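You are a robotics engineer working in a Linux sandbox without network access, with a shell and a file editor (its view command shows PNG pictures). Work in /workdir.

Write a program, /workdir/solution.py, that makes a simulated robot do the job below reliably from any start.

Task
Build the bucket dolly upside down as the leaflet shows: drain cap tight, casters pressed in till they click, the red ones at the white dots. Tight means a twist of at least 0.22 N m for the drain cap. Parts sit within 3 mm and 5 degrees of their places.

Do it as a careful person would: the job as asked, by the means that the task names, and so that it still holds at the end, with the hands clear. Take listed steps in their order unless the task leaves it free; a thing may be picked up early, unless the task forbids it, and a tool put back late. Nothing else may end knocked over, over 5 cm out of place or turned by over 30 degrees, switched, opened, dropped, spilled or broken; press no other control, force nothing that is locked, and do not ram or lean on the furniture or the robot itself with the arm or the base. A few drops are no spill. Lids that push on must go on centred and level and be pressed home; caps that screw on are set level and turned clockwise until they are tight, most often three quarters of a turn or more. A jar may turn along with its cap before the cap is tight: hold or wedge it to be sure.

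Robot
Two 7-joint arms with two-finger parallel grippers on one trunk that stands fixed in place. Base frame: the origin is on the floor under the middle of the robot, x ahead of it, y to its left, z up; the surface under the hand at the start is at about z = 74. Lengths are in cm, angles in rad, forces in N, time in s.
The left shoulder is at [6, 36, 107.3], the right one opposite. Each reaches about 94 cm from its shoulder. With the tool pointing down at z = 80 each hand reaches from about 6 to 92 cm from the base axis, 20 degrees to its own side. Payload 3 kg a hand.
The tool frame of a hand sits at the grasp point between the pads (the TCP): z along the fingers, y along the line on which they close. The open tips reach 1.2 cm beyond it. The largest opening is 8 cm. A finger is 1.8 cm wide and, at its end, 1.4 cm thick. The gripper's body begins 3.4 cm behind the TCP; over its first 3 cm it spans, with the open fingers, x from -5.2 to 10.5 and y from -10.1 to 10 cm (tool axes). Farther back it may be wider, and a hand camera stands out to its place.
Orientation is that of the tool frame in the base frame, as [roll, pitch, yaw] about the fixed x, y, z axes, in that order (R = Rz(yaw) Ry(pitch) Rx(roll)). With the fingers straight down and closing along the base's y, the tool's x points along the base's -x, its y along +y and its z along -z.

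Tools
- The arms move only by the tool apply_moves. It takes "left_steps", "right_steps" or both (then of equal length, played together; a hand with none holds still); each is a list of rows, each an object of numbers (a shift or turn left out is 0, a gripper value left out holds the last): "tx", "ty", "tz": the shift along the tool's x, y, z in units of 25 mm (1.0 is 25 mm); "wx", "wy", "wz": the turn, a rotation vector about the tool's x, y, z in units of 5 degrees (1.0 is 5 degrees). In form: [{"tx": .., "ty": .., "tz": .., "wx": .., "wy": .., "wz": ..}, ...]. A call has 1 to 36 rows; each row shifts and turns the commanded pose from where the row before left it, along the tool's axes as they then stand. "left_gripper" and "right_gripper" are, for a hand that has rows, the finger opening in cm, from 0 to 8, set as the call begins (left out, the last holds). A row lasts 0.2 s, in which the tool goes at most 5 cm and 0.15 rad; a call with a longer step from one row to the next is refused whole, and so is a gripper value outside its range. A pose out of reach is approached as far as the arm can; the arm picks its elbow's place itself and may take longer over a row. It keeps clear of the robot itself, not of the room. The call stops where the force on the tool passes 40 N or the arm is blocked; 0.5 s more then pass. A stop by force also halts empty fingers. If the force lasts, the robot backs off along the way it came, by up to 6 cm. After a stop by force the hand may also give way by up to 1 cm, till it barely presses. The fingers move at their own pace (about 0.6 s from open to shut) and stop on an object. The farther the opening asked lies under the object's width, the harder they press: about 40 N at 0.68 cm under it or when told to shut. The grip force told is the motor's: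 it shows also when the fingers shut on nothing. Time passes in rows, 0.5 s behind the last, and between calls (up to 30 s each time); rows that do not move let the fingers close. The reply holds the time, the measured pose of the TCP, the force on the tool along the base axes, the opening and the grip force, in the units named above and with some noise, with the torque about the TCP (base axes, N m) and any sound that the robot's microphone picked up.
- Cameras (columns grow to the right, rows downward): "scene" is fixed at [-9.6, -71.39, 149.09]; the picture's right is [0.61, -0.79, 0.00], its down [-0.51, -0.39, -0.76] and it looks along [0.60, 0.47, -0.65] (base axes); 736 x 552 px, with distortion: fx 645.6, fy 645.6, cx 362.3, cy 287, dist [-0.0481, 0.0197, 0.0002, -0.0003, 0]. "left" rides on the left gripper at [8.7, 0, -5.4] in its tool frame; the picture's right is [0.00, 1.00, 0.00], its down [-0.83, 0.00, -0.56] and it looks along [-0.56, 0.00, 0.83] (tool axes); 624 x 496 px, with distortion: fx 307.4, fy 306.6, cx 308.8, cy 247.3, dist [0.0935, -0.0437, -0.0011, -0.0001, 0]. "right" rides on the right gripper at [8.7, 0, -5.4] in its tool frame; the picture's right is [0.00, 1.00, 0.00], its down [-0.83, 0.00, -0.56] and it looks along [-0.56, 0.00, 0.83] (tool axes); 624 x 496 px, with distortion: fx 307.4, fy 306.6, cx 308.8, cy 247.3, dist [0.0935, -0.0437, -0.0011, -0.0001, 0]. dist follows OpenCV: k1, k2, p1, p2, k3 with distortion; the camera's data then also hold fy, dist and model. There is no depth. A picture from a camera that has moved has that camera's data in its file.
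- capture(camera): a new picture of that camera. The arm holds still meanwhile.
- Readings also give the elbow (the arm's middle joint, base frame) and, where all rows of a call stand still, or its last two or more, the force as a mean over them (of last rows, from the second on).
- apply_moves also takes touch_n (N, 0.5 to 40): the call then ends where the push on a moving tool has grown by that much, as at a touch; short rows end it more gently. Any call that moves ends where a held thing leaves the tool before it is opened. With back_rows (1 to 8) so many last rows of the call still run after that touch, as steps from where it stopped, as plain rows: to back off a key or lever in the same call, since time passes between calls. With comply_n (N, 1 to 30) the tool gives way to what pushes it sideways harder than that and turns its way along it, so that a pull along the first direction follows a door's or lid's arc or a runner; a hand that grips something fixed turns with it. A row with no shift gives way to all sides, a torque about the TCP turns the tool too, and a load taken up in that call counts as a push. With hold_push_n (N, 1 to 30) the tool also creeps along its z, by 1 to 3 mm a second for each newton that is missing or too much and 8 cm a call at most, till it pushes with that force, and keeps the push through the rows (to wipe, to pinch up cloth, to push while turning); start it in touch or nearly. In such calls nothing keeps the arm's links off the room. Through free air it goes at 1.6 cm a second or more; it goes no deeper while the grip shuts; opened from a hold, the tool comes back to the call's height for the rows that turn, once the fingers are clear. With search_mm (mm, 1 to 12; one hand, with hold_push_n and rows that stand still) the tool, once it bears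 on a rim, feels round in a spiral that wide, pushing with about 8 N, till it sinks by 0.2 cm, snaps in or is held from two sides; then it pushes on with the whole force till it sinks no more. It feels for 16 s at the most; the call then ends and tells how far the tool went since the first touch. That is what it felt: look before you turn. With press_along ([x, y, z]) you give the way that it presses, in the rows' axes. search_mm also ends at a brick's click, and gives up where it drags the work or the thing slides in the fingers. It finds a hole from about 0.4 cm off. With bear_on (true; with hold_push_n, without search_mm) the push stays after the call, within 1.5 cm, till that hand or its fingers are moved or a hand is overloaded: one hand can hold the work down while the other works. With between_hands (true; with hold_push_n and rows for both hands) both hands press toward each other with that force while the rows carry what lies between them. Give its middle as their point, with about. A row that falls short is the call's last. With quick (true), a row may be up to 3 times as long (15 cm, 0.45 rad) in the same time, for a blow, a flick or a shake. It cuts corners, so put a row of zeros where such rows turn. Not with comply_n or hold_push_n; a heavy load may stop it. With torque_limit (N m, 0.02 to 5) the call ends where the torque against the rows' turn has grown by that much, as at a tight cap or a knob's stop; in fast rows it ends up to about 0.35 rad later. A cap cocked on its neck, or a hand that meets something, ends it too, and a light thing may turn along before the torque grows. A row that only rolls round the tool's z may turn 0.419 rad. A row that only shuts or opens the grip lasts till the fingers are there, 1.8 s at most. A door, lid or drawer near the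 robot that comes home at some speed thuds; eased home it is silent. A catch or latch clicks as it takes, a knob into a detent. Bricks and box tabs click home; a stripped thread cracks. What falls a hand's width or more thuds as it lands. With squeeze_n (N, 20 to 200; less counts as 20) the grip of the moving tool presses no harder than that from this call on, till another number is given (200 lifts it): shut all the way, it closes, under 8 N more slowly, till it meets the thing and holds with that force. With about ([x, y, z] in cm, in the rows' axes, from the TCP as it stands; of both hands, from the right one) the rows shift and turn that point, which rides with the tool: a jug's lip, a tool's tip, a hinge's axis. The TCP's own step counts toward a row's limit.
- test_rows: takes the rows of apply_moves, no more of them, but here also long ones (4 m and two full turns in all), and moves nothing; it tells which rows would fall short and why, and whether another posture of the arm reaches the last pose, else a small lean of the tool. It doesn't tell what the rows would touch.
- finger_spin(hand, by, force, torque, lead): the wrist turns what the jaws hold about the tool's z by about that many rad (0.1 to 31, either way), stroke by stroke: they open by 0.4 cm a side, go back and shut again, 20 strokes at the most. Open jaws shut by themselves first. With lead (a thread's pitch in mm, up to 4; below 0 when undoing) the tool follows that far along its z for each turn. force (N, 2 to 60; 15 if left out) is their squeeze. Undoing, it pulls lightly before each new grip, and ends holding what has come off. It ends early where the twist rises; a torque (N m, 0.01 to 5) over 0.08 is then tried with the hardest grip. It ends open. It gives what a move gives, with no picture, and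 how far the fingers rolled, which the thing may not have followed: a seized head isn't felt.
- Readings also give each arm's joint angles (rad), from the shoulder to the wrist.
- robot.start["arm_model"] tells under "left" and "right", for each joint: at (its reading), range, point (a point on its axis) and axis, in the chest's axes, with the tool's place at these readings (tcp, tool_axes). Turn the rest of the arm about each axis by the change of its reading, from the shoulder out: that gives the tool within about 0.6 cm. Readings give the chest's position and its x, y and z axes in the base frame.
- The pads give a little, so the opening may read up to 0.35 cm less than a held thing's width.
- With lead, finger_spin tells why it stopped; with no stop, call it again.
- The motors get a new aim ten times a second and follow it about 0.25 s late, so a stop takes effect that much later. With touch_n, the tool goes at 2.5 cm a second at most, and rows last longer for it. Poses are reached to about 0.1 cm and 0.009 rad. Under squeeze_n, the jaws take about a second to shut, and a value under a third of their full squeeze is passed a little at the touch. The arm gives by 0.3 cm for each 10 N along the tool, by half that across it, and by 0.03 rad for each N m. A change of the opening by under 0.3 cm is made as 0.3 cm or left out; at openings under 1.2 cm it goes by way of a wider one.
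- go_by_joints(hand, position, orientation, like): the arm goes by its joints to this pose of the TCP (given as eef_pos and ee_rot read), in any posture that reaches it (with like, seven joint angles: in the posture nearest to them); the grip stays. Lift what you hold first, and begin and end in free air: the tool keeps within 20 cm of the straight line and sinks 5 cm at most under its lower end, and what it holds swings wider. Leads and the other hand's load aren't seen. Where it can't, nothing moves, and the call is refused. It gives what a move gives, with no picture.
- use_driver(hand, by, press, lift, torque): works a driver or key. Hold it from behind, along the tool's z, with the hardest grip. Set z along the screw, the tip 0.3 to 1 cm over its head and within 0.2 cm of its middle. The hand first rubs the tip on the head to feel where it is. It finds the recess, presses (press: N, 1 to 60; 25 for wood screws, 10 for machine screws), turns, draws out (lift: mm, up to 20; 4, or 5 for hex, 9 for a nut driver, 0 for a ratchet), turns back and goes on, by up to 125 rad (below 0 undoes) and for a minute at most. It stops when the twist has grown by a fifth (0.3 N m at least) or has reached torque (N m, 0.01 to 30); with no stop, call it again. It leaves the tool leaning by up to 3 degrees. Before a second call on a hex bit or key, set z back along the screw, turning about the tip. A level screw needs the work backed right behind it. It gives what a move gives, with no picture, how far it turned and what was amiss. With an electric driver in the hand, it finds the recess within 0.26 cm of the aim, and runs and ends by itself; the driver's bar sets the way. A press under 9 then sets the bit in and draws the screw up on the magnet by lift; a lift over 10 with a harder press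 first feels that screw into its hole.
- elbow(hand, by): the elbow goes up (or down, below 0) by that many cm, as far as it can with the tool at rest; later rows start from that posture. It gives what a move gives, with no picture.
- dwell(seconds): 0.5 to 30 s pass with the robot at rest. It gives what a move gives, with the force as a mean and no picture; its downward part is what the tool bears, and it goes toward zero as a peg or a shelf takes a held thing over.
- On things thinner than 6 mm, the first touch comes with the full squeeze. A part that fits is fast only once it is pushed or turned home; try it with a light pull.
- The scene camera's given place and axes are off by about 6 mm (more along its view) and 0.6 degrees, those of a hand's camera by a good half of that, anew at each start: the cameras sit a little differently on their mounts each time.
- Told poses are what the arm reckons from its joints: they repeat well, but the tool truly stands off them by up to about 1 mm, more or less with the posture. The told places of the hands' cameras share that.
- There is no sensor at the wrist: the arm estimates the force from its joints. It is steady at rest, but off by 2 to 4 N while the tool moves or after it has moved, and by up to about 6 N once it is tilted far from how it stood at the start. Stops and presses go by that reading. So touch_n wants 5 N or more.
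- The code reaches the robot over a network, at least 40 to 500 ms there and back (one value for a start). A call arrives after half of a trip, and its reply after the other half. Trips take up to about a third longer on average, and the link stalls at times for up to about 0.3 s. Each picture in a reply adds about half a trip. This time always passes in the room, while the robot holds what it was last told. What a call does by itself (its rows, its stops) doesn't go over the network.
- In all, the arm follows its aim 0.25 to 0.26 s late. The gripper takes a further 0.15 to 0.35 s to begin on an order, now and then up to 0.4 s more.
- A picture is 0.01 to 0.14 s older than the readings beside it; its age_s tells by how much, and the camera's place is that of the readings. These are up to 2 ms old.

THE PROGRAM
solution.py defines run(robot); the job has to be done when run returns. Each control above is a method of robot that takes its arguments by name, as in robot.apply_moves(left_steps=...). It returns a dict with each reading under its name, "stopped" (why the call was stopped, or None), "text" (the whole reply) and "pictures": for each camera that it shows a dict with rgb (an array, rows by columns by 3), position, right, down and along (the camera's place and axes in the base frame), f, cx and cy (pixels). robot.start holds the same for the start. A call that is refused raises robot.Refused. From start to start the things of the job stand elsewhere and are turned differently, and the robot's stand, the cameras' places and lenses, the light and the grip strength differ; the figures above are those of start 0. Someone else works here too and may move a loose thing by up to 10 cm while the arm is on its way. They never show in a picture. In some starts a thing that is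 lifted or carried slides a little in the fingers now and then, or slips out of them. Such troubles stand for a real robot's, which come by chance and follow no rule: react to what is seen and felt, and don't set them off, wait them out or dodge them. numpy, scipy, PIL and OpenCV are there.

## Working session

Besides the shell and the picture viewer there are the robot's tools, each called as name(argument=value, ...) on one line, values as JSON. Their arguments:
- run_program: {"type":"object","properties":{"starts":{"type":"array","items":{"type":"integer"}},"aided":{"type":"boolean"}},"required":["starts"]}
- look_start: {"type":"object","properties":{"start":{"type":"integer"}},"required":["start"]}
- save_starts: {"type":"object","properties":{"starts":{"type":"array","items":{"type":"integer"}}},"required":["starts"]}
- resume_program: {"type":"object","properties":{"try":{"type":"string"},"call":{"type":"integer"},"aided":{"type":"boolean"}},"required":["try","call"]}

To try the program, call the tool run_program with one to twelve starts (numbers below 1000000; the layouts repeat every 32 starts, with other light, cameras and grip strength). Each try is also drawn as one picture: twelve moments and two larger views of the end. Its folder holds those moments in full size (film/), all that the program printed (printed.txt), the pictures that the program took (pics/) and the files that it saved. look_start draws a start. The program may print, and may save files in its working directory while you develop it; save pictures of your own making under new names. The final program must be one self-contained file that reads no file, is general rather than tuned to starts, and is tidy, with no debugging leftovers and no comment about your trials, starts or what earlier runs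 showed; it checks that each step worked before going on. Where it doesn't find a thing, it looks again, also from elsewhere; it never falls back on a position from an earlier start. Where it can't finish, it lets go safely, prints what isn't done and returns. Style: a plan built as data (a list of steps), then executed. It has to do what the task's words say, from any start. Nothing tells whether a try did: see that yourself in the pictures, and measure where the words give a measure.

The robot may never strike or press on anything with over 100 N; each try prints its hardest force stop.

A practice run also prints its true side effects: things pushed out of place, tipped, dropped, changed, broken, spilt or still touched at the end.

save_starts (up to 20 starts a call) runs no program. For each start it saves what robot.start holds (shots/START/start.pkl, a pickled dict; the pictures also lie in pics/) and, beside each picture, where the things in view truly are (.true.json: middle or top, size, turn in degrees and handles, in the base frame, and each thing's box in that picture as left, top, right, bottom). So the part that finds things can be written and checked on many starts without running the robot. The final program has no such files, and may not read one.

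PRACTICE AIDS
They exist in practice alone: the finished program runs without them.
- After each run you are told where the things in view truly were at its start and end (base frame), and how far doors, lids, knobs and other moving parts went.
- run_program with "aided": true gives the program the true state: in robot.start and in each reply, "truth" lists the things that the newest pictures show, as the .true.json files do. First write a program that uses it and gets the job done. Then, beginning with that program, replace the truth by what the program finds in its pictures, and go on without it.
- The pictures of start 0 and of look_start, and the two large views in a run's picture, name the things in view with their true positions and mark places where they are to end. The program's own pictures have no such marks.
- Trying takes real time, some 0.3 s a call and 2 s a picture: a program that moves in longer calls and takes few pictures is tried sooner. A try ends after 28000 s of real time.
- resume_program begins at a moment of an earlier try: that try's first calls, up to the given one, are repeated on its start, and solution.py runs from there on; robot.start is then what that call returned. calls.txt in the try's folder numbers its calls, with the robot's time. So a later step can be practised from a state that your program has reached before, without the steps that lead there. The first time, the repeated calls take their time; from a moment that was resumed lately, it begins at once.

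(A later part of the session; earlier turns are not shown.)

```bash
cd /workdir && cat src/a_geometry.py src/b_models.py
```

```text
import itertools
from dataclasses import dataclass
from functools import cache, cached_property

import cv2
import numpy as np
from scipy import ndimage
from scipy.spatial.transform import Rotation

# ------------------------------------------------------------------ poses (4 x 4, lengths in cm)

X, Y, Z = np.eye(3)


def unit(v):
    v = np.asarray(v, float)
    return v / np.maximum(np.linalg.norm(v, axis=-1, keepdims=True), 1e-12)


def turn(vector):
    return Rotation.from_rotvec(vector).as_matrix()


def turn_vector(R):
    return Rotation.from_matrix(R).as_rotvec()


def pose(p=(0, 0, 0), R=None):
    T = np.eye(4)
    T[:3, 3] = p
    if R is not None:
        T[:3, :3] = R
    return T


def inverse(T):
    return pose(-T[:3, :3].T @ T[:3, 3], T[:3, :3].T)


def apply(T, points):
    return np.asarray(points, float) @ T[:3, :3].T + T[:3, 3]


def shifted(T, by):
    return pose(T[:3, 3] + by, T[:3, :3])


def angle_between(a, b):
    return float(np.arccos(np.clip(unit(a) @ unit(b), -1, 1)))


def aligning(a, b):
    """The smallest rotation that takes direction a to direction b."""
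    axis = np.cross(a, b)
    if np.linalg.norm(axis) < 1e-6:
        axis = np.cross(a, X if abs(a[0]) < 0.9 else Y)
    return turn(unit(axis) * angle_between(a, b))


def around(count):
    a = np.arange(count) * 2 * np.pi / count
    return np.stack([np.cos(a), np.sin(a), 0 * a], 1)


# ------------------------------------------------------------------ solids and models

SKIN = 0.015  # solids are taken this much smaller when they hide things, so none hides its own rim


def slab(start, way, low, high):
    """The stretch of t over which start + t * way lies between low and high."""
    way = np.where(np.abs(way) < 1e-9, 1e-9, way)
    a, b = (low - start) / way, (high - start) / way
    return np.minimum(a, b), np.maximum(a, b)


class Tube:
    """A cylinder about the z of its frame, bored if inner is over 0."""

    def __init__(self, outer, low, high, inner=0.0, frame=None, stuff=None, rims=(1, 1, 1)):
        self.outer, self.low, self.high, self.inner = outer, low, high, inner
        self.frame = pose() if frame is None else frame
        self.back = inverse(self.frame)
        self.stuff, self.rims = stuff, rims  # rims: weights of the low rim, the high rim, the sides

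    def edges(self, eye, spacing):
        found = []
        for radius in filter(None, (self.outer, self.inner)):
            ring = around(max(10, int(2 * np.pi * radius / spacing)))
            for height, weight in zip((self.low, self.high), self.rims):
                if weight:
                    found.append((ring * radius + height * Z, np.cross(Z, ring), weight))
        far = np.hypot(eye[0], eye[1])
        if far > self.outer and self.rims[2]:
            count = max(1, int((self.high - self.low) / spacing))
            heights = self.low + (np.arange(count) + 0.5) / count * (self.high - self.low)
            for side in (-1, 1):
                a = np.arctan2(eye[1], eye[0]) + side * np.arccos(self.outer / far)
                foot = self.outer * np.array([np.cos(a), np.sin(a), 0])
                found.append((foot + heights[:, None] * Z, np.tile(Z, (count, 1)), self.rims[2]))
        return found

    def crossed(self, start, way):
        """How long the rays run inside the solid."""
        a = np.maximum(way[:, 0] ** 2 + way[:, 1] ** 2, 1e-12)
        middle = -(start[:, 0] * way[:, 0] + start[:, 1] * way[:, 1]) / a
        closest = start[:, 0] ** 2 + start[:, 1] ** 2 - a * middle ** 2
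        first, last = slab(start[:, 2], way[:, 2], self.low + SKIN, self.high - SKIN)
        first = np.maximum(first, 0)

        def within(radius):
            half = np.sqrt(np.maximum(radius ** 2 - closest, 0) / a)
            return np.maximum(np.minimum(last, middle + half) - np.maximum(first, middle - half), 0)

        return within(self.outer - SKIN) - (within(self.inner + SKIN) if self.inner else 0)

    def distance(self, p):
        r = np.hypot(p[..., 0], p[..., 1])
        side = np.maximum(r - self.outer, self.inner - r) if self.inner else r - self.outer
        return box_distance(side, np.maximum(self.low - p[..., 2], p[..., 2] - self.high))

    def hull(self):
        return np.vstack([around(20) * self.outer + h * Z for h in (self.low, self.high)])

    def surface(self, spacing):
        found = []
        for radius in np.linspace(self.outer, self.inner, 2 + int((self.outer - self.inner) / spacing)):
            ring = around(max(1, int(np.ceil(2 * np.pi * radius / spacing)))) * radius
            steps = int((self.high - self.low) / spacing) if radius == self.outer else 0
            found += [ring + h * Z for h in np.linspace(self.low, self.high, 2 + steps)]
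        return np.vstack(found)


class Prism:
    """A convex polygon (anticlockwise) drawn out along the z of its frame."""

    def __init__(self, corners, low, high, frame=None, stuff=None, rims=(1, 1, 1)):
        self.corners = np.c_[np.array(corners, float), np.zeros(len(corners))]
        self.low, self.high = low, high
        self.frame = pose() if frame is None else frame
        self.back = inverse(self.frame)
        self.stuff, self.rims = stuff, rims
        self.sides = np.roll(self.corners, -1, 0) - self.corners
        self.normals = unit(np.cross(self.sides, Z))
        self.offsets = np.sum(self.normals * self.corners, 1)

    def edges(self, eye, spacing):
        found = []
        for corner, side in zip(self.corners, self.sides):
            lines = ((corner + self.low * Z, side), (corner + self.high * Z, side),
                     (corner + self.low * Z, (self.high - self.low) * Z))
            for (start, way), weight in zip(lines, self.rims):
                count = int(np.linalg.norm(way) / spacing)
                if weight and count:
                    steps = (np.arange(count)[:, None] + 0.5) / count
                    found.append((start + steps * way, np.tile(unit(way), (count, 1)), weight))
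        return found

    def crossed(self, start, way):
        first, last = slab(start[:, 2], way[:, 2], self.low + SKIN, self.high - SKIN)
        enter, leave = slab(start @ self.normals.T, way @ self.normals.T, -1e4, self.offsets - SKIN)
        first = np.maximum(np.maximum(first, 0), enter.max(1))
        return np.maximum(np.minimum(last, leave.min(1)) - first, 0)

    def distance(self, p):
        side = (p @ self.normals.T - self.offsets).max(-1)
        return box_distance(side, np.maximum(self.low - p[..., 2], p[..., 2] - self.high))

    def hull(self):
        return np.vstack([self.corners + h * Z for h in (self.low, self.high)])

    def surface(self, spacing):
        rim = np.vstack([c + s * np.linspace(0, 1, 1 + int(np.linalg.norm(s) / spacing), False)[:, None]
                         for c, s in zip(self.corners, self.sides)])
        low, high = self.corners.min(0), self.corners.max(0)
        face = np.stack(np.meshgrid(*(np.arange(low[i] + spacing / 2, high[i], spacing) for i in (0, 1)), [0]), -1)
        face = face.reshape(-1, 3)
        face = face[(face @ self.normals.T < self.offsets).all(1)]
        heights = np.linspace(self.low, self.high, 2 + int((self.high - self.low) / spacing))
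        return np.vstack([rim + h * Z for h in heights] + [face + self.low * Z, face + self.high * Z])


def box_distance(a, b):
    return np.where((a > 0) & (b > 0), np.hypot(a, b), np.maximum(a, b))


def block(x, y, z, **more):
    return Prism([(x[0], y[0]), (x[1], y[0]), (x[1], y[1]), (x[0], y[1])], *z, **more)


class Model:
    """A rigid thing as a union of solids."""

    def __init__(self, solids, spacing=0.3):
        self.solids, self.spacing = solids, spacing
        self.points = self.surface(2 * spacing)
        self.middle = (self.points.min(0) + self.points.max(0)) / 2
        self.radius = np.linalg.norm(self.points - self.middle, axis=1).max()

    def surface(self, spacing):
        return np.vstack([apply(s.frame, s.surface(spacing)) for s in self.solids])

    def hides(self, points, eye):
        way = unit(eye - points)
        hidden = np.zeros(len(points), bool)
        for s in self.solids:
            hidden |= s.crossed(apply(s.back, points), way @ s.frame[:3, :3]) > SKIN
        return hidden

    def distance(self, points):
        return np.min([s.distance(apply(s.back, points)) for s in self.solids], 0)

    def outline(self, eye, coarse=1.0):
        """Points, tangents and weights of the edges that show from the eye (in the model's frame)."""
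        found = [(apply(s.frame, p), t @ s.frame[:3, :3].T, np.full(len(p), w, float))
                 for s in self.solids for p, t, w in s.edges(apply(s.back, eye), self.spacing * coarse)]
        points, tangents, weights = (np.concatenate(column) for column in zip(*found))
        shown = ~self.hides(points, eye) & (np.abs(np.sum(unit(eye - points) * tangents, 1)) < 0.95)
        return points[shown], tangents[shown], weights[shown]


# ------------------------------------------------------------------ the gripper (in the tool's frame)

CAMERA = np.array([8.7, 0, -5.4])
CAMERA_LEAN = 0.596  # between the tool's z and the camera's view
PAD = 0.3  # the pads' middle lies this far beyond the TCP
DOWN = np.diag([-1.0, 1.0, -1.0])


def finger_model(opening, margin=0.0):
    g, m = opening / 2, margin
    solids = []
    for side in (1, -1):
        frame = pose(R=np.stack([side * Y, Z, side * X], 1))
        tip = [(g - m, -0.6 - m), (g + 1.45 + m, -0.6 - m), (g + 1.4 + m, 1.15 + m), (g - m, 1.15 + m)]
        link = [(g + 1.7 - m, -2.3), (g + 2.65 + m, -2.3), (g + 1.5 + m, -0.6), (g + 0.8 - m, -0.6)]
        solids += [Prism(tip, -0.9 - m, 0.9 + m, frame), Prism(link, -1.0 - m, 1.0 + m, frame),
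                   block((g + 1.0 - m, g + 2.65 + m), (-3.6, -2.3), (-1.05 - m, 1.05 + m), frame=frame)]
    return Model(solids, 0.25)


HAND = Model([
    block((-2.4, 2.4), (-10.2, 10.2), (-11, -3.4)),
    block((-3.2, 3.2), (-4, 4), (-11, -6)),
    block((-5.3, -2.4), (-1.7, 1.7), (-8.2, -4.3)),
    block((2.4, 7.5), (-0.6, 0.6), (-10, -6.5)),
    block((7.3, 11.5), (-1.5, 1.5), (-8.4, -4.4)),
    Tube(8.9, -16, -11.2),
    Tube(6.0, -27, -16),
], 0.7)

# ------------------------------------------------------------------ the things (z up, origin under their middle)

PLATE, SOCKET_TOP, SPIGOT_TOP = 3.45, 6.2, 5.55
SOCKETS = 14.2 * around(5)
BRAKED = (2, 3)  # the sockets with the white dots
DOTS = np.array([turn(Z * k * 2 * np.pi / 5) @ [9.78, side * 1.8, PLATE] for k in BRAKED for side in (-1, 1)])
CASTER_HOLES = [(x, y, 0.4) for x, y in ((-10, 5.5), (0, 5.5), (10, 5.5), (-5, -3.5), (5, -3.5))]
SLEEVE_HOLES = [(x, 0, 0.3) for x in np.arange(-12.5, 13, 5)]
STEM, WHEEL = 2.4, np.array([1.49, 0, 6.39])


def base_model():
    solids = [Tube(14.05, 0, PLATE, stuff="green", rims=(0, 1, 0)),
              Tube(1.52, PLATE, SPIGOT_TOP, 0.99, rims=(0, 1, 0.5))]
    for k, socket in enumerate(SOCKETS):
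        solids += [Tube(1.695, PLATE, SOCKET_TOP, 0.835, pose(socket), rims=(0, 1, 1)),
                   Tube(2.93, PLATE - 1, PLATE - 0.01, 0, pose(socket), rims=(0, 1, 0)),
                   block((4.45, 11), (-0.19, 0.19), (PLATE, PLATE + 0.76), frame=pose(R=turn(Z * k * 2 * np.pi / 5)),
                         rims=(0, 0.3, 0))]
    return Model(solids + [Tube(1.0, 0, 0.02, 0, pose(dot), rims=(0, 2, 0)) for dot in DOTS])


def flanged_model(flange, body, bore, under, height, stuff):
    return Model([Tube(flange, under, height, bore, stuff=stuff, rims=(0.6, 1, 1)),
                  Tube(body, 0, under, bore, rims=(0.3, 0, 1))], 0.15)


def caster_model(tyre, braked):
    side = pose(R=np.stack([X, Z, -Y], 1))
    axle = pose(WHEEL) @ side
    cheek = [(-1.21, 3.11), (2.17, 3.11), (2.28, 6.7), (1.49, 7.21), (0.63, 6.7), (-1.21, 3.38)]
    solids = [Tube(0.37, 0, 0.15, rims=(1, 0, 0)), Tube(0.5, 0.15, STEM, rims=(0, 0, 1)), Tube(1.46, STEM, 3.11),
              block((-1.21, 2.17), (-1.38, 1.38), (3.11, 3.38), rims=(0.7, 0.2, 0)),
              Tube(2.5, -0.59, 0.59, 0, axle, tyre), Tube(2.19, -0.98, 0.98, 0, axle, tyre, (0.5, 0.5, 0)),
              Tube(1.37, -1.01, 1.01, 0, axle, "black", (2, 2, 0)), Tube(0.39, -1.5, 1.5, 0, axle, rims=(0.4, 0.4, 0.4)),
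              Prism(cheek, 1.16, 1.38, side, rims=(0.3, 1, 0)), Prism(cheek, -1.38, -1.16, side, rims=(1, 0.3, 0))]
    if braked:
        solids.append(block((2.17, 4.54), (-0.93, 0.93), (3.18, 3.6), stuff="black"))
    return Model(solids, 0.2)


def rack_model(length, width, height, holes, radius):
    return Model([block((-length / 2, length / 2), (-width / 2, width / 2), (0, height), stuff="wood", rims=(0.5, 1, 0.5))]
                 + [Tube(radius, height, height + 0.02, 0, pose((x, y, 0)), rims=(0, 3, 0)) for x, y, _ in holes], 0.4)


def leaflet_model():
    board = pose(0.3 * Z, turn(-1.03 * Y))
    panels = [((0.8, 9.5), (-20.4, 0)), ((9.5, 18.4), (0, 10.2)), ((18.4, 27.3), (-10.2, 0)), ((9.5, 27.3), (-20.4, 20.4))]
    return Model([block((0, 30.5), (-21.3, 21.3), (-0.5, 0), frame=board, stuff="paper", rims=(0.3, 1, 0))]
                 + [block(up, across, (0, 0.02), frame=board, rims=(0, 0.4, 0)) for up, across in panels], 0.8)


BASE = base_model()
STRAINER = flanged_model(1.3, 0.9, 0.8, 1.6, 2.3, "steel")
SLEEVE = flanged_model(1.25, 0.8, 0.54, 2.25, 3.0, "white")
GASKET = Model([Tube(2.2, 0, 0.8, 1.66, stuff="orange", rims=(0.7, 1, 1))], 0.2)
BUMPER = Model([Tube(2.7, 0, 1.6, 1.8, stuff="black")], 0.25)
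CAP = Model([Tube(2.1, 0, 2.78, stuff="yellow", rims=(1, 0.7, 1)),
             block((-1.75, 1.75), (-0.28, 0.28), (2.78, 3.8), stuff="yellow", rims=(0, 0.7, 0.5))], 0.2)
RED_CASTER = caster_model("red", True)
GREY_CASTER = caster_model("tyre", False)
CASTER_RACK = rack_model(26, 17, 2.8, CASTER_HOLES, 0.52)
SLEEVE_RACK = rack_model(31, 4.8, 2.0, SLEEVE_HOLES, 0.84)
LEAFLET = leaflet_model()
```

```bash
cd /workdir && cat src/c_vision.py
```

```text
# ------------------------------------------------------------------ pictures

# For each material the ramps (0, 1, 1, 0) of its log brightness, red over green and green over blue,
# all against the table's.
ANY, GREY = (-9, -8, 8, 9), (-0.14, -0.07, 0.07, 0.14)
STUFFS = {
    "green": (ANY, (-9, -8, -0.4, -0.2), ANY),
    "wood": (ANY, (0.1, 0.18, 0.36, 0.46), (0.12, 0.24, 0.6, 0.8)),
    "red": (ANY, (0.4, 0.7, 8, 9), (-0.6, -0.4, 0.15, 0.3)),
    "orange": (ANY, (0.33, 0.48, 8, 9), (0.12, 0.3, 8, 9)),
    "yellow": (ANY, (-0.05, 0.05, 0.35, 0.5), (0.6, 0.85, 8, 9)),
    "black": ((-9, -8, -0.95, -0.5), (-0.3, -0.1, 0.15, 0.5), (-0.3, -0.15, 0.1, 0.25)),
    "white": ((-0.25, 0.2, 8, 9), GREY, GREY),
    "steel": ((-2, -1.2, -0.3, 0.1), GREY, GREY),
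    "tyre": ((-1.2, -0.8, -0.1, 0.15), (-0.14, -0.07, 0.04, 0.12), (-0.2, -0.12, -0.04, -0.005)),
    "paper": ((-0.4, -0.1, 8, 9), (-0.01, 0.015, 0.07, 0.12), (-0.01, 0.02, 0.1, 0.16)),
}


class View:
    """A hand camera's picture, undistorted, with its edge maps and the fingers masked."""

    def __init__(self, picture, hand, tool, opening, correction, table, neutral=None):
        self.hand, self.tool = hand, tool
        self.told = pose(picture["position"], Rotation.from_matrix(
            np.stack([picture["right"], picture["down"], picture["along"]], 1)).as_matrix())
        self.focal = np.array([picture["f"], picture.get("fy", picture["f"])], float)
        self.centre = np.array([picture["cx"], picture["cy"]], float)
        self.correct(correction)
        K = np.array([[self.focal[0], 0, self.centre[0]], [0, self.focal[1], self.centre[1]], [0, 0, 1]])
        height, width = picture["rgb"].shape[:2]
        maps = cv2.initUndistortRectifyMap(K, np.array(picture.get("dist", np.zeros(5)), float), None, K,
                                           (width, height), cv2.CV_32FC1)
        self.rgb = cv2.remap(np.asarray(picture["rgb"], np.float32), *maps, cv2.INTER_CUBIC,
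                             borderMode=cv2.BORDER_REPLICATE).clip(0, 255)
        self.clear = ((maps[0] > 3) & (maps[0] < width - 4) & (maps[1] > 3) & (maps[1] < height - 4)).astype(np.uint8)
        self.clear[:3] = self.clear[-3:] = self.clear[:, :3] = self.clear[:, -3:] = 0
        self.fingers = finger_model(opening)
        self.clear &= 1 - self.cover(self.fingers, tool, 5)
        self.smooth = cv2.GaussianBlur(self.rgb, (0, 0), 0.7)
        self.du, self.dv = (cv2.Scharr(self.smooth, -1, *d, scale=1 / 32) for d in ((1, 0), (0, 1)))
        self.noise = max(0.7, float(np.median(np.linalg.norm(self.du[::3, ::3], axis=2))))
        r, g, b = np.moveaxis(np.log(self.smooth + 4), 2, 0)
        self.tones = np.stack([(r + g + b) / 3, r - g, g - b], -1)
        self.neutral = self.table_tone(table, neutral)
        self.tones -= self.neutral
        self.grains, self.stuffs = {}, {}

    def table_tone(self, table, otherwise):
        """The bare table's tone, against which colours are told."""
        spots = np.stack(np.meshgrid(np.arange(42, 84.0), np.arange(-55, 45.0), [table]), -1).reshape(-1, 3)
        tones = sample(self.tones, self.pixels(spots[self.shows(spots)]))
        tones = tones[(tones[:, 0] > 4.2) & (np.abs(tones[:, 1:]).max(1) < 0.16)]
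        if otherwise is not None and len(tones) < 500:
            return otherwise
        return np.median(tones if len(tones) else self.tones.reshape(-1, 3), 0)

    def stuff(self, name):
        """How much each pixel looks like a material, from 0 to 1."""
        if name not in self.stuffs:
            tones = cv2.GaussianBlur(self.tones, (0, 0), 1.2) if name in ("tyre", "paper") else self.tones
            self.stuffs[name] = self.clear * np.prod(
                [np.interp(tones[..., i], ramp, (0, 1, 1, 0)) for i, ramp in enumerate(STUFFS[name])], 0).astype(np.float32)
        return self.stuffs[name]

    def correct(self, correction):
        self.camera = self.told @ correction
        self.eye = self.camera[:3, 3]

    def local(self, points):
        return (np.asarray(points, float) - self.eye) @ self.camera[:3, :3]

    def pixels(self, points):
        p = self.local(points)
        return p[..., :2] / np.maximum(p[..., 2:], 0.5) * self.focal + self.centre

    def scale(self, point):
        """Pixels per cm at a point."""
        return self.focal[0] / max(self.local(point)[2], 0.5)

    def rays(self, pixels):
        flat = (np.asarray(pixels, float) - self.centre) / self.focal
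        return unit(np.concatenate([flat, np.ones(flat.shape[:-1] + (1,))], -1) @ self.camera[:3, :3].T)

    def at_height(self, pixels, height):
        way = self.rays(pixels)
        return self.eye + way * (height - self.eye[2]) / np.minimum(way[..., 2:], -0.05)

    def cover(self, model, T, grow=0):
        """A mask of the pixels that the hulls of a model's solids take."""
        mask = np.zeros(self.rgb.shape[:2], np.uint8)
        for solid in model.solids:
            corners = self.pixels(apply(T @ solid.frame, solid.hull())).clip(-5000, 5000)
            cv2.fillConvexPoly(mask, cv2.convexHull(np.round(corners).astype(np.int32)), 1)
        return cv2.dilate(mask, np.ones((2 * grow + 1,) * 2, np.uint8))

    def shows(self, points, mask=None):
        return sample(self.clear if mask is None else mask, self.pixels(points), cv2.INTER_NEAREST) > 0

    def grain(self, blur):
        """The edges' directions as doubled angles, about 1 long on a sharp edge and 0 where there is none."""
        if blur not in self.grains:
            if blur:
                self.grains[blur] = cv2.GaussianBlur(self.grain(0), (0, 0), blur) * np.hypot(1, blur / 1.2)
            else:
                du, dv = (d - 0.8 * cv2.GaussianBlur(d, (0, 0), 3) for d in (self.du, self.dv))
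                uu, vv, uv = (np.einsum("ijk,ijk->ij", a, b) for a, b in ((du, du), (dv, dv), (du, dv)))
                level = uu + vv + 0.5 * cv2.GaussianBlur(uu + vv, (0, 0), 2.5) + (2.5 * self.noise) ** 2
                self.grains[0] = np.stack([uu - vv, 2 * uv], -1) * (1.3 * self.clear / level)[..., None].astype(np.float32)
        return self.grains[blur]


def sample(image, pixels, how=cv2.INTER_LINEAR):
    """An image's values at pixels of any shape, 0 outside it."""
    flat = np.asarray(pixels, np.float32).reshape(-1, 2)
    padded = np.zeros((-(-(len(flat) + 1) // 256) * 256, 2), np.float32)
    padded[:len(flat)] = flat.clip(-9999, 9999)
    values = cv2.remap(image, padded.reshape(-1, 256, 2), None, how).reshape((len(padded),) + image.shape[2:])
    return values[:len(flat)].reshape(np.shape(pixels)[:-1] + image.shape[2:])


# ------------------------------------------------------------------ fitting models to edges

def seen_edges(model, T, view, others=()):
    """The model's edge points that the view can show: places, pixels, normals in the picture, weights."""
    points, tangents, weights = model.outline(apply(inverse(T), view.eye))
    points, tangents = apply(T, points), tangents @ T[:3, :3].T
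    keep = view.shows(points)
    for other, where in others:
        back = inverse(where)
        keep[keep] = ~other.hides(apply(back, points[keep]), apply(back, view.eye))
    points, tangents = points[keep], tangents[keep]
    pixels = view.pixels(points)
    along = view.pixels(points + 0.01 * tangents) - pixels
    stretch = np.linalg.norm(along, axis=1) / 0.01 / view.focal[0] * view.local(points)[:, 2]
    along = unit(along)
    return points, pixels, np.stack([-along[:, 1], along[:, 0]], 1), weights[keep] * np.minimum(stretch, 1)


def edge_offsets(model, T, view, reach, others=()):
    """For each edge point: its place, the pixels to the nearest strong edge, their change per cm, a weight."""
    points, pixels, normals, weights = seen_edges(model, T, view, others)
    steps = np.arange(-reach - 1, reach + 1.01, 0.5)
    line = pixels[:, None] + steps[None, :, None] * normals[:, None]
    du, dv = sample(view.du, line), sample(view.dv, line)
    nu, nv = normals[:, 0, None, None], normals[:, 1, None, None]
    across, lengthwise = np.linalg.norm(du * nu + dv * nv, axis=2), np.linalg.norm(dv * nu - du * nv, axis=2)
    before, here, after = across[:, :-2], across[:, 1:-1], across[:, 2:]
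    peaks = (here >= before) & (here > after) & (lengthwise[:, 1:-1] < 0.6 * here) & (here > 1.5 * view.noise)
    merit = peaks * np.sqrt(here) * np.exp(-0.5 * (steps[1:-1] / (0.6 * reach)) ** 2)
    pick = np.arange(len(points)), merit.argmax(1)
    offsets = steps[1:-1][pick[1]] + 0.25 * (after - before)[pick] / np.maximum((2 * here - before - after)[pick], 1e-6)
    weights = weights * peaks[pick] * here[pick] / (here[pick] + 5 * view.noise)
    p = view.local(points)
    slope = normals * view.focal / p[:, 2:]
    slope = np.c_[slope, -np.sum(slope * p[:, :2], 1) / p[:, 2]] @ view.camera[:3, :3].T
    return points, np.where(weights > 0, offsets, 0), slope, weights


def robust(offsets, reach):
    return 1 / (1 + (offsets / max(0.6, 0.35 * reach)) ** 2) ** 2


def solve_edges(rows, offsets, weights, reach, stiffness, drift):
    """Robust least squares for a step; stiffness pulls the total (drift + step) back to zero."""
    step = np.zeros(rows.shape[1])
    for _ in range(4):
        w = 0.25 * weights * robust(offsets - rows @ step, reach)
        step = np.linalg.solve((rows.T * w) @ rows + np.diag(stiffness + 1e-3), (rows.T * w) @ offsets - stiffness * drift)
    return step


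def stepped(T, step, pivot):
    R = turn(step[3:])
    return pose(pivot + R @ (T[:3, 3] - pivot) + step[:3], R @ T[:3, :3])


FREE = (3, 3, 3, 0.5, 0.5, 0.5)
LEVEL = (3, 3, 0.5, 1e-4, 1e-4, 0.5)
SEATED = (3, 3, 0.01, 1e-4, 1e-4, 0.5)


def fit(model, T, views, spread=FREE, reaches=(5, 3, 2, 1.5), others=(), axes=np.eye(3)):
    """Moves a pose till the model's edges lie on the pictures' edges.

    The spread is how far it may be off: three shifts along the axes and three turns about them.
    """
    stiffness, drift = 1 / np.array(spread, float) ** 2, np.zeros(6)
    for reach in reaches:
        points, offsets, slopes, weights = (np.concatenate(column) for column in zip(
            *(edge_offsets(model, T, view, reach, others) for view in views)))
        pivot = apply(T, model.middle)
        rows = np.c_[slopes @ axes, np.cross(points - pivot, slopes) @ axes]
        step = solve_edges(rows, offsets, weights, reach, stiffness, drift)
        T, drift = stepped(T, np.r_[axes @ step[:3], axes @ step[3:]], pivot), drift + step
    return T


def support(model, T, views, others=()):
    """How well the pictures' edges bear out a pose, from 0 to about 1; edges of one direction alone count little."""
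    hit, whole = np.zeros((2, 2, 2))
    for view in views:
        _, pixels, normals, weights = seen_edges(model, T, view, others)
        merits = np.sum(sample(view.grain(0), pixels) * doubled(normals), 1)
        normals = unit(np.c_[normals, np.zeros(len(normals))] @ view.camera[:2, :3].T)
        hit += (normals.T * weights * merits) @ normals
        whole += (normals.T * weights) @ normals
    weak, strong = np.sort(np.linalg.eigvals(np.linalg.solve(whole + 5 * np.eye(2), hit)).real)
    return 0.7 * weak + 0.3 * strong


def doubled(normals):
    return np.stack([normals[..., 0] ** 2 - normals[..., 1] ** 2, 2 * normals[..., 0] * normals[..., 1]], -1)


def calibrate(model, T, views, correction, reaches=(8, 5, 3, 2, 1.5, 1.5)):
    """Fits a level thing's pose together with the error of the camera's mount; gives both."""
    stiffness = 1 / np.array(SEATED + (0.3, 0.3, 0.3, 0.006, 0.006, 0.006)) ** 2
    drift = np.r_[np.zeros(6), correction[:3, 3], turn_vector(correction[:3, :3])]
    for reach in reaches:
        pivot, found = apply(T, model.middle), []
        for view in views:
            view.correct(correction)
            points, offsets, slopes, weights = edge_offsets(model, T, view, reach)
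            own = -slopes @ view.camera[:3, :3]
            found.append((np.c_[slopes, np.cross(points - pivot, slopes), own, np.cross(view.local(points), own)],
                          offsets, weights))
        step = solve_edges(*(np.concatenate(column) for column in zip(*found)), reach, stiffness, drift)
        T, drift = stepped(T, step[:6], pivot), drift + step
        correction = correction @ pose(step[6:9], turn(step[9:]))
    for view in views:
        view.correct(correction)
    return T, correction
```

```bash
cd /workdir && cat src/d_search.py
```

```text
# ------------------------------------------------------------------ finding things

AREA = ((31, 100), (-76, 66))  # the spans of x and y in which things are sought
SURE, DOUBTFUL = 0.45, 0.25  # ratings of a fit


def sphere(count):
    z = 1 - (2 * np.arange(count) + 1) / count
    a = np.arange(count) * np.pi * (3 - 5 ** 0.5)
    return np.stack([np.sqrt(1 - z * z) * np.cos(a), np.sqrt(1 - z * z) * np.sin(a), z], 1)


def spins(count):
    return turn(np.arange(count)[:, None] * 2 * np.pi / count * Z)


def attitudes(ups, turns):
    """Orientations in which each of these directions of a thing points up, turned about the vertical."""
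    return np.concatenate([spins(turns) @ aligning(unit(up), Z) for up in ups])


def lattice(area, step, height=0.0):
    return np.stack(np.meshgrid(np.arange(*area[0], step), np.arange(*area[1], step), [height], indexing="ij"), -1)[:, :, 0]


class Kind:
    """A sort of thing: its shape, the colour by which it is spotted, and how it may lie."""

    SIGHTS = sphere(160)

    def __init__(self, name, model, stuff, anchor, blob, usual, upset=None, detail=56):
        self.name, self.model, self.stuff, self.detail = name, model, stuff, detail
        self.anchor, self.blob = np.array(anchor, float), blob  # middle and radius of the coloured patch
        self.usual, self.upset = usual, usual if upset is None else upset  # orientations; those after a fall

    @cached_property
    def sketches(self):
        """For each direction of sight, a fixed number of visible edge points and coloured points."""
        model, rows = self.model, []
        patch = np.vstack([apply(s.frame, s.surface(1.5 * model.spacing)) for s in model.solids if s.stuff == self.stuff])
        for sight in self.SIGHTS:
            eye = model.middle + sight * (25 + 2 * model.radius)
            points, tangents, weights = model.outline(eye, 1.3)
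            weights = weights * np.linalg.norm(np.cross(tangents, sight), axis=1)
            picks = np.searchsorted(np.cumsum(weights) / weights.sum(), (np.arange(self.detail) + 0.5) / self.detail)
            shown = patch[~model.hides(patch, eye)]
            shown = shown if len(shown) else patch
            rows.append((points[picks], tangents[picks], shown[np.random.default_rng(0).integers(len(shown), size=16)]))
        return [np.array(column, np.float32) for column in zip(*rows)]

    @cached_property
    def skin(self):
        return self.model.surface(0.14)

    def rises(self, orientations):
        """How high the anchor lies over the floor in these orientations."""
        return (orientations[:, 2] @ (self.anchor - self.model.points).T).max(1)

    def scores(self, R, p, views, stride):
        """Rates many poses at once (rotations, places of the anchor), so many cm apart, by edges and colour."""
        totals = np.zeros((3, len(R)))
        for view in views:
            depth = np.maximum(view.local(p)[:, 2:], 1)
            inside = np.flatnonzero((np.abs(view.pixels(p) - view.centre) < view.centre + view.focal * self.model.radius / depth).all(1))
            for i in range(0, len(inside), 4000):
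                some = inside[i:i + 4000]
                pixels = 0.45 * stride * view.focal[0] / np.median(depth[some])
                totals[:, some] += self.evidence(R[some], p[some], view, min((1, 2, 4, 8), key=lambda b: abs(np.log(b / pixels))))
        return (totals[0] + 0.4 * totals[1]) / (totals[2] + 0.4)

    def evidence(self, R, p, view, blur):
        points, tangents, patches = self.sketches
        origin = p - R @ self.anchor
        sight = ((np.einsum("nij,ni->nj", R, view.eye - origin) - self.model.middle) @ self.SIGHTS.T).argmax(1)
        Rt = (R.transpose(0, 2, 1) @ view.camera[:3, :3]).astype(np.float32)
        shift = view.local(origin).astype(np.float32)[:, None]
        focal, centre = view.focal.astype(np.float32), view.centre.astype(np.float32)
        q, t, c = points[sight] @ Rt + shift, tangents[sight] @ Rt, patches[sight] @ Rt + shift
        flat = q[..., :2] / np.maximum(q[..., 2:], 1)
        du, dv = t[..., 0] - flat[..., 0] * t[..., 2], t[..., 1] - flat[..., 1] * t[..., 2]
        pixels = flat * focal + centre
        grain = sample(view.grain(blur), pixels)
        edges = (grain[..., 0] * (dv * dv - du * du) - 2 * grain[..., 1] * du * dv) / (du * du + dv * dv + 1e-6)
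        colour = sample(view.stuff(self.stuff), c[..., :2] / np.maximum(c[..., 2:], 1) * focal + centre)
        return edges.mean(1), colour.mean(1), sample(view.clear, pixels[:, ::4], cv2.INTER_NEAREST).mean(1)

    def colour(self, T, views):
        shares = []
        for view in views:
            sight = np.argmax(self.SIGHTS @ (apply(inverse(T), view.eye) - self.model.middle))
            points = apply(T, self.sketches[2][sight])
            shares += list(sample(view.stuff(self.stuff), view.pixels(points[view.shows(points)])))
        return float(np.mean(shares)) if shares else 0.0


@dataclass(eq=False)
class Thing:
    kind: Kind
    T: np.ndarray
    rating: float = 1.0

    @property
    def middle(self):
        return apply(self.T, self.kind.model.middle)

    @property
    def solid(self):
        return self.kind.model, self.T

    @property
    def points(self):
        return apply(self.T, self.kind.model.points)

    def distance(self, points):
        return self.kind.model.distance(apply(inverse(self.T), points))

    def clashes(self, other):
        """Whether the two cannot both be where they are taken to be."""
        apart = self.middle - other.middle
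        if np.linalg.norm(apart) > self.kind.model.radius + other.kind.model.radius:
            return False
        if other.kind in FLOORS:
            return np.mean(other.distance(self.points) < 0.1) > 0.7
        return np.hypot(apart[0], apart[1]) < 1.6 or np.mean(other.distance(self.points) < 0.1) > 0.3


def best_views(views, point, count):
    """The views that show a point largest, with its surroundings in the clear."""
    ring = np.vstack([point, point + 2.0 * around(8)])
    merits = [view.shows(ring).mean() ** 3 * view.scale(point) * unit(view.eye - point)[2] for view in views]
    return [views[i] for i in np.argsort(merits)[::-1][:count] if merits[i] > 0.15 * max(merits)]


def screens(things, point):
    """The solids that may hide something at a point."""
    return [thing.solid for thing in things if np.linalg.norm(thing.middle - point) < thing.kind.model.radius + 9]


def rated(kind, T, views, others=()):
    return Thing(kind, T, support(kind.model, T, views, others) * (0.4 + 0.6 * min(1.0, kind.colour(T, views) / 0.5)))


def peaks(scores, apart, count):
    found = np.argwhere((scores == ndimage.maximum_filter(scores, int(apart) | 1)) & (scores > 0.02))
    return sorted(map(tuple, found), key=lambda ij: -scores[ij])[:count]


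def colour_spots(kind, views, heights, known, count, area=AREA):
    """Places where the views agree on a patch of the kind's colour that no known thing explains."""
    step, layers = 0.5, []
    grid = lattice(area, step)
    free = [view.clear & (1 - sum((view.cover(*thing.solid) for thing in known if thing.kind not in FLOORS),
                                  0 * view.clear).clip(0, 1)) for view in views]
    for height in heights:
        votes, seen = np.zeros((2,) + grid.shape[:2], np.float32)
        for view, mask in zip(views, free):
            pixels = view.pixels(grid + height * Z)
            weight = sample(mask, pixels, cv2.INTER_NEAREST) * np.maximum(unit(view.eye - grid - height * Z)[..., 2], 0) ** 2
            votes += weight * sample(view.stuff(kind.stuff), pixels)
            seen += weight
        inner, outer = (cv2.GaussianBlur(votes, (0, 0), k * kind.blob / step)
                        / (cv2.GaussianBlur(seen, (0, 0), k * kind.blob / step) + 0.3) for k in (0.55, 1.5))
        layers.append(inner - 0.9 * outer)
    levels = np.argmax(layers, 0)
    return [grid[ij] + heights[levels[ij]] * Z for ij in peaks(np.max(layers, 0), 1.6 * kind.blob / step, count)]


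def shape_spots(kind, views, orientations, floors, count, area, step):
    """The best scoring poses on a lattice; floors gives the heights under its points."""
    grid = lattice(area, step)
    p = grid.reshape(-1, 3)
    p = p + floors(p)[:, None] * Z
    rises = kind.rises(orientations)
    scores = np.array([kind.scores(np.tile(R, (len(p), 1, 1)), p + rise * Z, views, step).reshape(grid.shape[:2])
                       for R, rise in zip(orientations, rises)])
    best, p = scores.argmax(0), p.reshape(grid.shape)
    return [pose(p[ij] + rises[best[ij]] * Z - orientations[best[ij]] @ kind.anchor, orientations[best[ij]])
            for ij in peaks(scores.max(0), 5, count)]


def climb(kind, R, p, views, stride, spread, keeps, others=(), axes=np.eye(3)):
    """Narrows many rough poses down to the best fitting one."""
    rng = np.random.default_rng(0)
    lever = 1.8 / kind.model.radius * np.ones(3)
    scores = kind.scores(R, p, views, stride)
    for keep in keeps:
        best = np.argsort(-scores)[:keep]
        stride = max(0.6 * stride, 0.06)
        noise = rng.normal(size=(len(best), 40, 6)) * (np.arange(40) > 0)[:, None]
        noise = (noise * np.minimum(0.7 * stride * np.r_[1, 1, 1, lever], 0.4 * np.array(spread))).reshape(-1, 6)
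        R = turn(noise[:, 3:] @ axes.T) @ np.repeat(R[best], 40, 0)
        p = np.repeat(p[best], 40, 0) + noise[:, :3] @ axes.T
        scores = kind.scores(R, p, views, stride).reshape(-1, 40)
        best = scores.argmax(1) + 40 * np.arange(len(scores))
        R, p, scores = R[best], p[best], scores.ravel()[best]
    tried = []
    for i in np.argsort(-scores):
        if len(tried) < 3 and all(np.linalg.norm(R[i] - R[j]) + 0.5 * np.linalg.norm(p[i] - p[j]) > 0.25 for j in tried):
            tried.append(i)
    fitted = [fit(kind.model, pose(p[i] - R[i] @ kind.anchor, R[i]), views, spread, (4, 3, 2, 1.5), others, axes) for i in tried]
    return max((rated(kind, T, views, others) for T in fitted), key=lambda thing: thing.rating)


def search(kind, spot, views, floors, orientations, others=()):
    """The best fitting pose of a kind with its anchor near a spot, resting on one of the floors."""
    span = 0.6 * kind.blob + 0.3
    steps = np.linspace(-span, span, int(np.clip(np.sqrt(20000 / len(orientations)), 5, 15)))
    offsets = np.stack(np.meshgrid(steps, steps, floors), -1).reshape(-1, 3) + spot * (1, 1, 0)
    p = (offsets[None] + kind.rises(orientations)[:, None, None] * Z).reshape(-1, 3)
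    spread = FREE if np.ptp(orientations[:, 2, 2]) > 0.01 else LEVEL
    keeps = (160, 80, 30, 12) if len(orientations) > 100 else (26, 13, 5, 3)
    return climb(kind, np.repeat(orientations, len(offsets), 0), p, views, steps[1] - steps[0], spread, keeps, others)


def refine(kind, T, views, spread, others=(), axes=np.eye(3)):
    """The best fitting pose within about the spread of a given one."""
    steps = np.random.default_rng(0).normal(size=(1200, 6)) * spread
    stride = max(0.15, 0.4 * max(spread[:3]))
    far = climb(kind, turn(steps[:, 3:] @ axes.T) @ T[:3, :3], apply(T, kind.anchor) + steps[:, :3] @ axes.T, views,
                stride, spread, (24, 12, 6, 4), others, axes)
    near = rated(kind, fit(kind.model, T, views, spread, (6, 4, 3, 2, 1.5), others, axes), views, others)
    return far if far.rating > near.rating + 0.02 else near


def floor_heights(points, known, table):
    """The height of the rack, the base or else the table under each point."""
    heights = np.full(len(points), table)
    for thing in known:
        if thing.kind in FLOORS:
            top = apply(thing.T, thing.kind.anchor)[2]
            heights[thing.distance(points * (1, 1, 0) + (top - 0.5) * Z) < 0] = top
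    return heights


def holes(kind, known):
    """The poses in which the racks take a thing of this kind."""
    return [rack.T @ pose(hole) for rack in known for hole in HOLES.get((rack.kind, kind), ())]


def rested(thing, views, known, table):
    """A fitted thing, set down on the floor or in the hole that it is nearly on, and level where it nearly is."""
    kind, T = thing.kind, thing.T
    if kind in RINGS and T[2, 2] < 0:
        T = T @ pose(2 * kind.model.middle[2] * Z, turn(np.pi * X))
    up = T[:3, 1 if kind in CASTERS else 2]
    level = abs(up[2]) > 0.98
    if level:
        T = stepped(T, np.r_[0, 0, 0, turn_vector(aligning(up, np.sign(up[2]) * Z))], apply(T, kind.model.middle))
    points = apply(T, kind.model.points)
    floors = [hole[2, 3] for hole in holes(kind, known) if np.linalg.norm((hole - T)[:2, 3]) < 0.8 and T[2, 2] > 0.9]
    gap = min((points[:, 2].min() - floor for floor in floors or floor_heights(points[::9], known, table)), key=abs)
    if abs(gap) > 0.8:
        return thing
    ray = sum(unit(view.eye - thing.middle) for view in views)
    others = screens([other for other in known if other is not thing], thing.middle)
    T = fit(kind.model, shifted(T, -gap * ray / ray[2]), views, SEATED if level else (1, 1, 0.05, 0.05, 0.05, 0.3), (4, 3, 2, 1.5), others)
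    found = rated(kind, T, views, others)
    return found if found.rating > thing.rating - (0.06 if gap > -0.3 else 0.15) else thing


def candidates(kind, views, known, table, wanted, upset, area):
    """Fits of a kind, wherever there is a sign of one."""
    orientations = kind.upset if upset else kind.usual
    for hole in holes(kind, known):
        spot = apply(hole, kind.anchor * Z)
        if best_views(views, spot, 3):
            R = spins(60 if kind.anchor[0] else 1)
            yield climb(kind, R, hole[:3, 3] + R @ kind.anchor, best_views(views, spot, 3), 0.35, LOOSE, (8, 4, 3), screens(known, spot))
    if kind.blob < 2:
        spots = [apply(T, kind.anchor) for T in shape_spots(
            kind, views, orientations, lambda p: floor_heights(p, known, table), 3 * wanted + 12, area, 0.5 if upset else 0.35)]
    else:
        heights = table + np.array((1.5, 4, 6.5) if kind.anchor[2] > 5 else (kind.anchor[2], kind.anchor[2] + 3))
        spots = colour_spots(kind, views, heights, known, 2 * wanted + (12 if kind is K_GREY else 3), area)
    for spot in spots:
        if best_views(views, spot, 3):
            floors = np.unique(floor_heights(spot + np.vstack([0 * Z, 2 * around(6)]), known, table))
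            chosen = best_views(views, spot, 3)
            yield rested(search(kind, spot, chosen, floors, orientations, screens(known, spot)), chosen, known, table)


def find_all(kind, views, known, table, wanted, upset=False, area=AREA):
    """Up to so many things of a kind that are not among the known ones, the surest first."""
    kept = []
    for thing in sorted(candidates(kind, views, known, table, wanted, upset, area), key=lambda t: -t.rating):
        if thing.rating > DOUBTFUL and not any(thing.clashes(other) for other in known + kept):
            kept.append(thing)
    return kept[:wanted]


LOOSE = (0.15, 0.15, 0.15, 0.04, 0.04, 0.3)  # the spread of a thing that stands in a hole
UPRIGHT = np.eye(3)[None]
TOPPLED = np.concatenate([attitudes([Z, -Z], 1), attitudes([X + 0.12 * Z], 24)])
CASTER_UPS = unit([Y, -Y, X - 0.2 * Z, -X - 0.2 * Z])
TUMBLED = np.concatenate([attitudes(CASTER_UPS, 36),
                          attitudes([up for up in sphere(60) if -0.6 < up[2] < 0.7], 18)])
TIPPED = np.concatenate([UPRIGHT, attitudes([X + 4 * Z, X + 1.8 * Z, X + Z, X], 16)])

K_BASE = Kind("base", BASE, "green", PLATE * Z, 12, spins(180)[:36])
K_CASTER_RACK = Kind("caster rack", CASTER_RACK, "wood", 2.8 * Z, 9, spins(72)[:36])
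K_SLEEVE_RACK = Kind("sleeve rack", SLEEVE_RACK, "wood", 2.0 * Z, 8, spins(72)[:36])
K_LEAFLET = Kind("leaflet", LEAFLET, "paper", LEAFLET.middle, 14, turn(np.linspace(-0.45, 0.45, 23)[:, None] * Z), detail=120)
K_STRAINER = Kind("strainer", STRAINER, "steel", 2.0 * Z, 1.2, UPRIGHT, TOPPLED)
K_GASKET = Kind("gasket", GASKET, "orange", 0.4 * Z, 2.6, UPRIGHT, TIPPED)
K_CAP = Kind("drain cap", CAP, "yellow", 2.2 * Z, 2.2, spins(36)[:18], attitudes([Z, -Z, X, Y, X + Y, X - Y, X - Z], 24))
K_BUMPER = Kind("bumper", BUMPER, "black", 0.9 * Z, 3.2, UPRIGHT, TIPPED)
K_SLEEVE = Kind("sleeve", SLEEVE, "white", 2.7 * Z, 1.2, UPRIGHT, TOPPLED)
K_RED = Kind("red caster", RED_CASTER, "red", WHEEL, 2.3, TUMBLED)
K_GREY = Kind("grey caster", GREY_CASTER, "tyre", WHEEL, 2.3, TUMBLED)

FLOORS = (K_BASE, K_CASTER_RACK, K_SLEEVE_RACK)
CASTERS, RINGS = (K_RED, K_GREY), (K_GASKET, K_BUMPER)
HOLES = {(K_CASTER_RACK, K_RED): CASTER_HOLES, (K_CASTER_RACK, K_GREY): CASTER_HOLES, (K_SLEEVE_RACK, K_SLEEVE): SLEEVE_HOLES}
```

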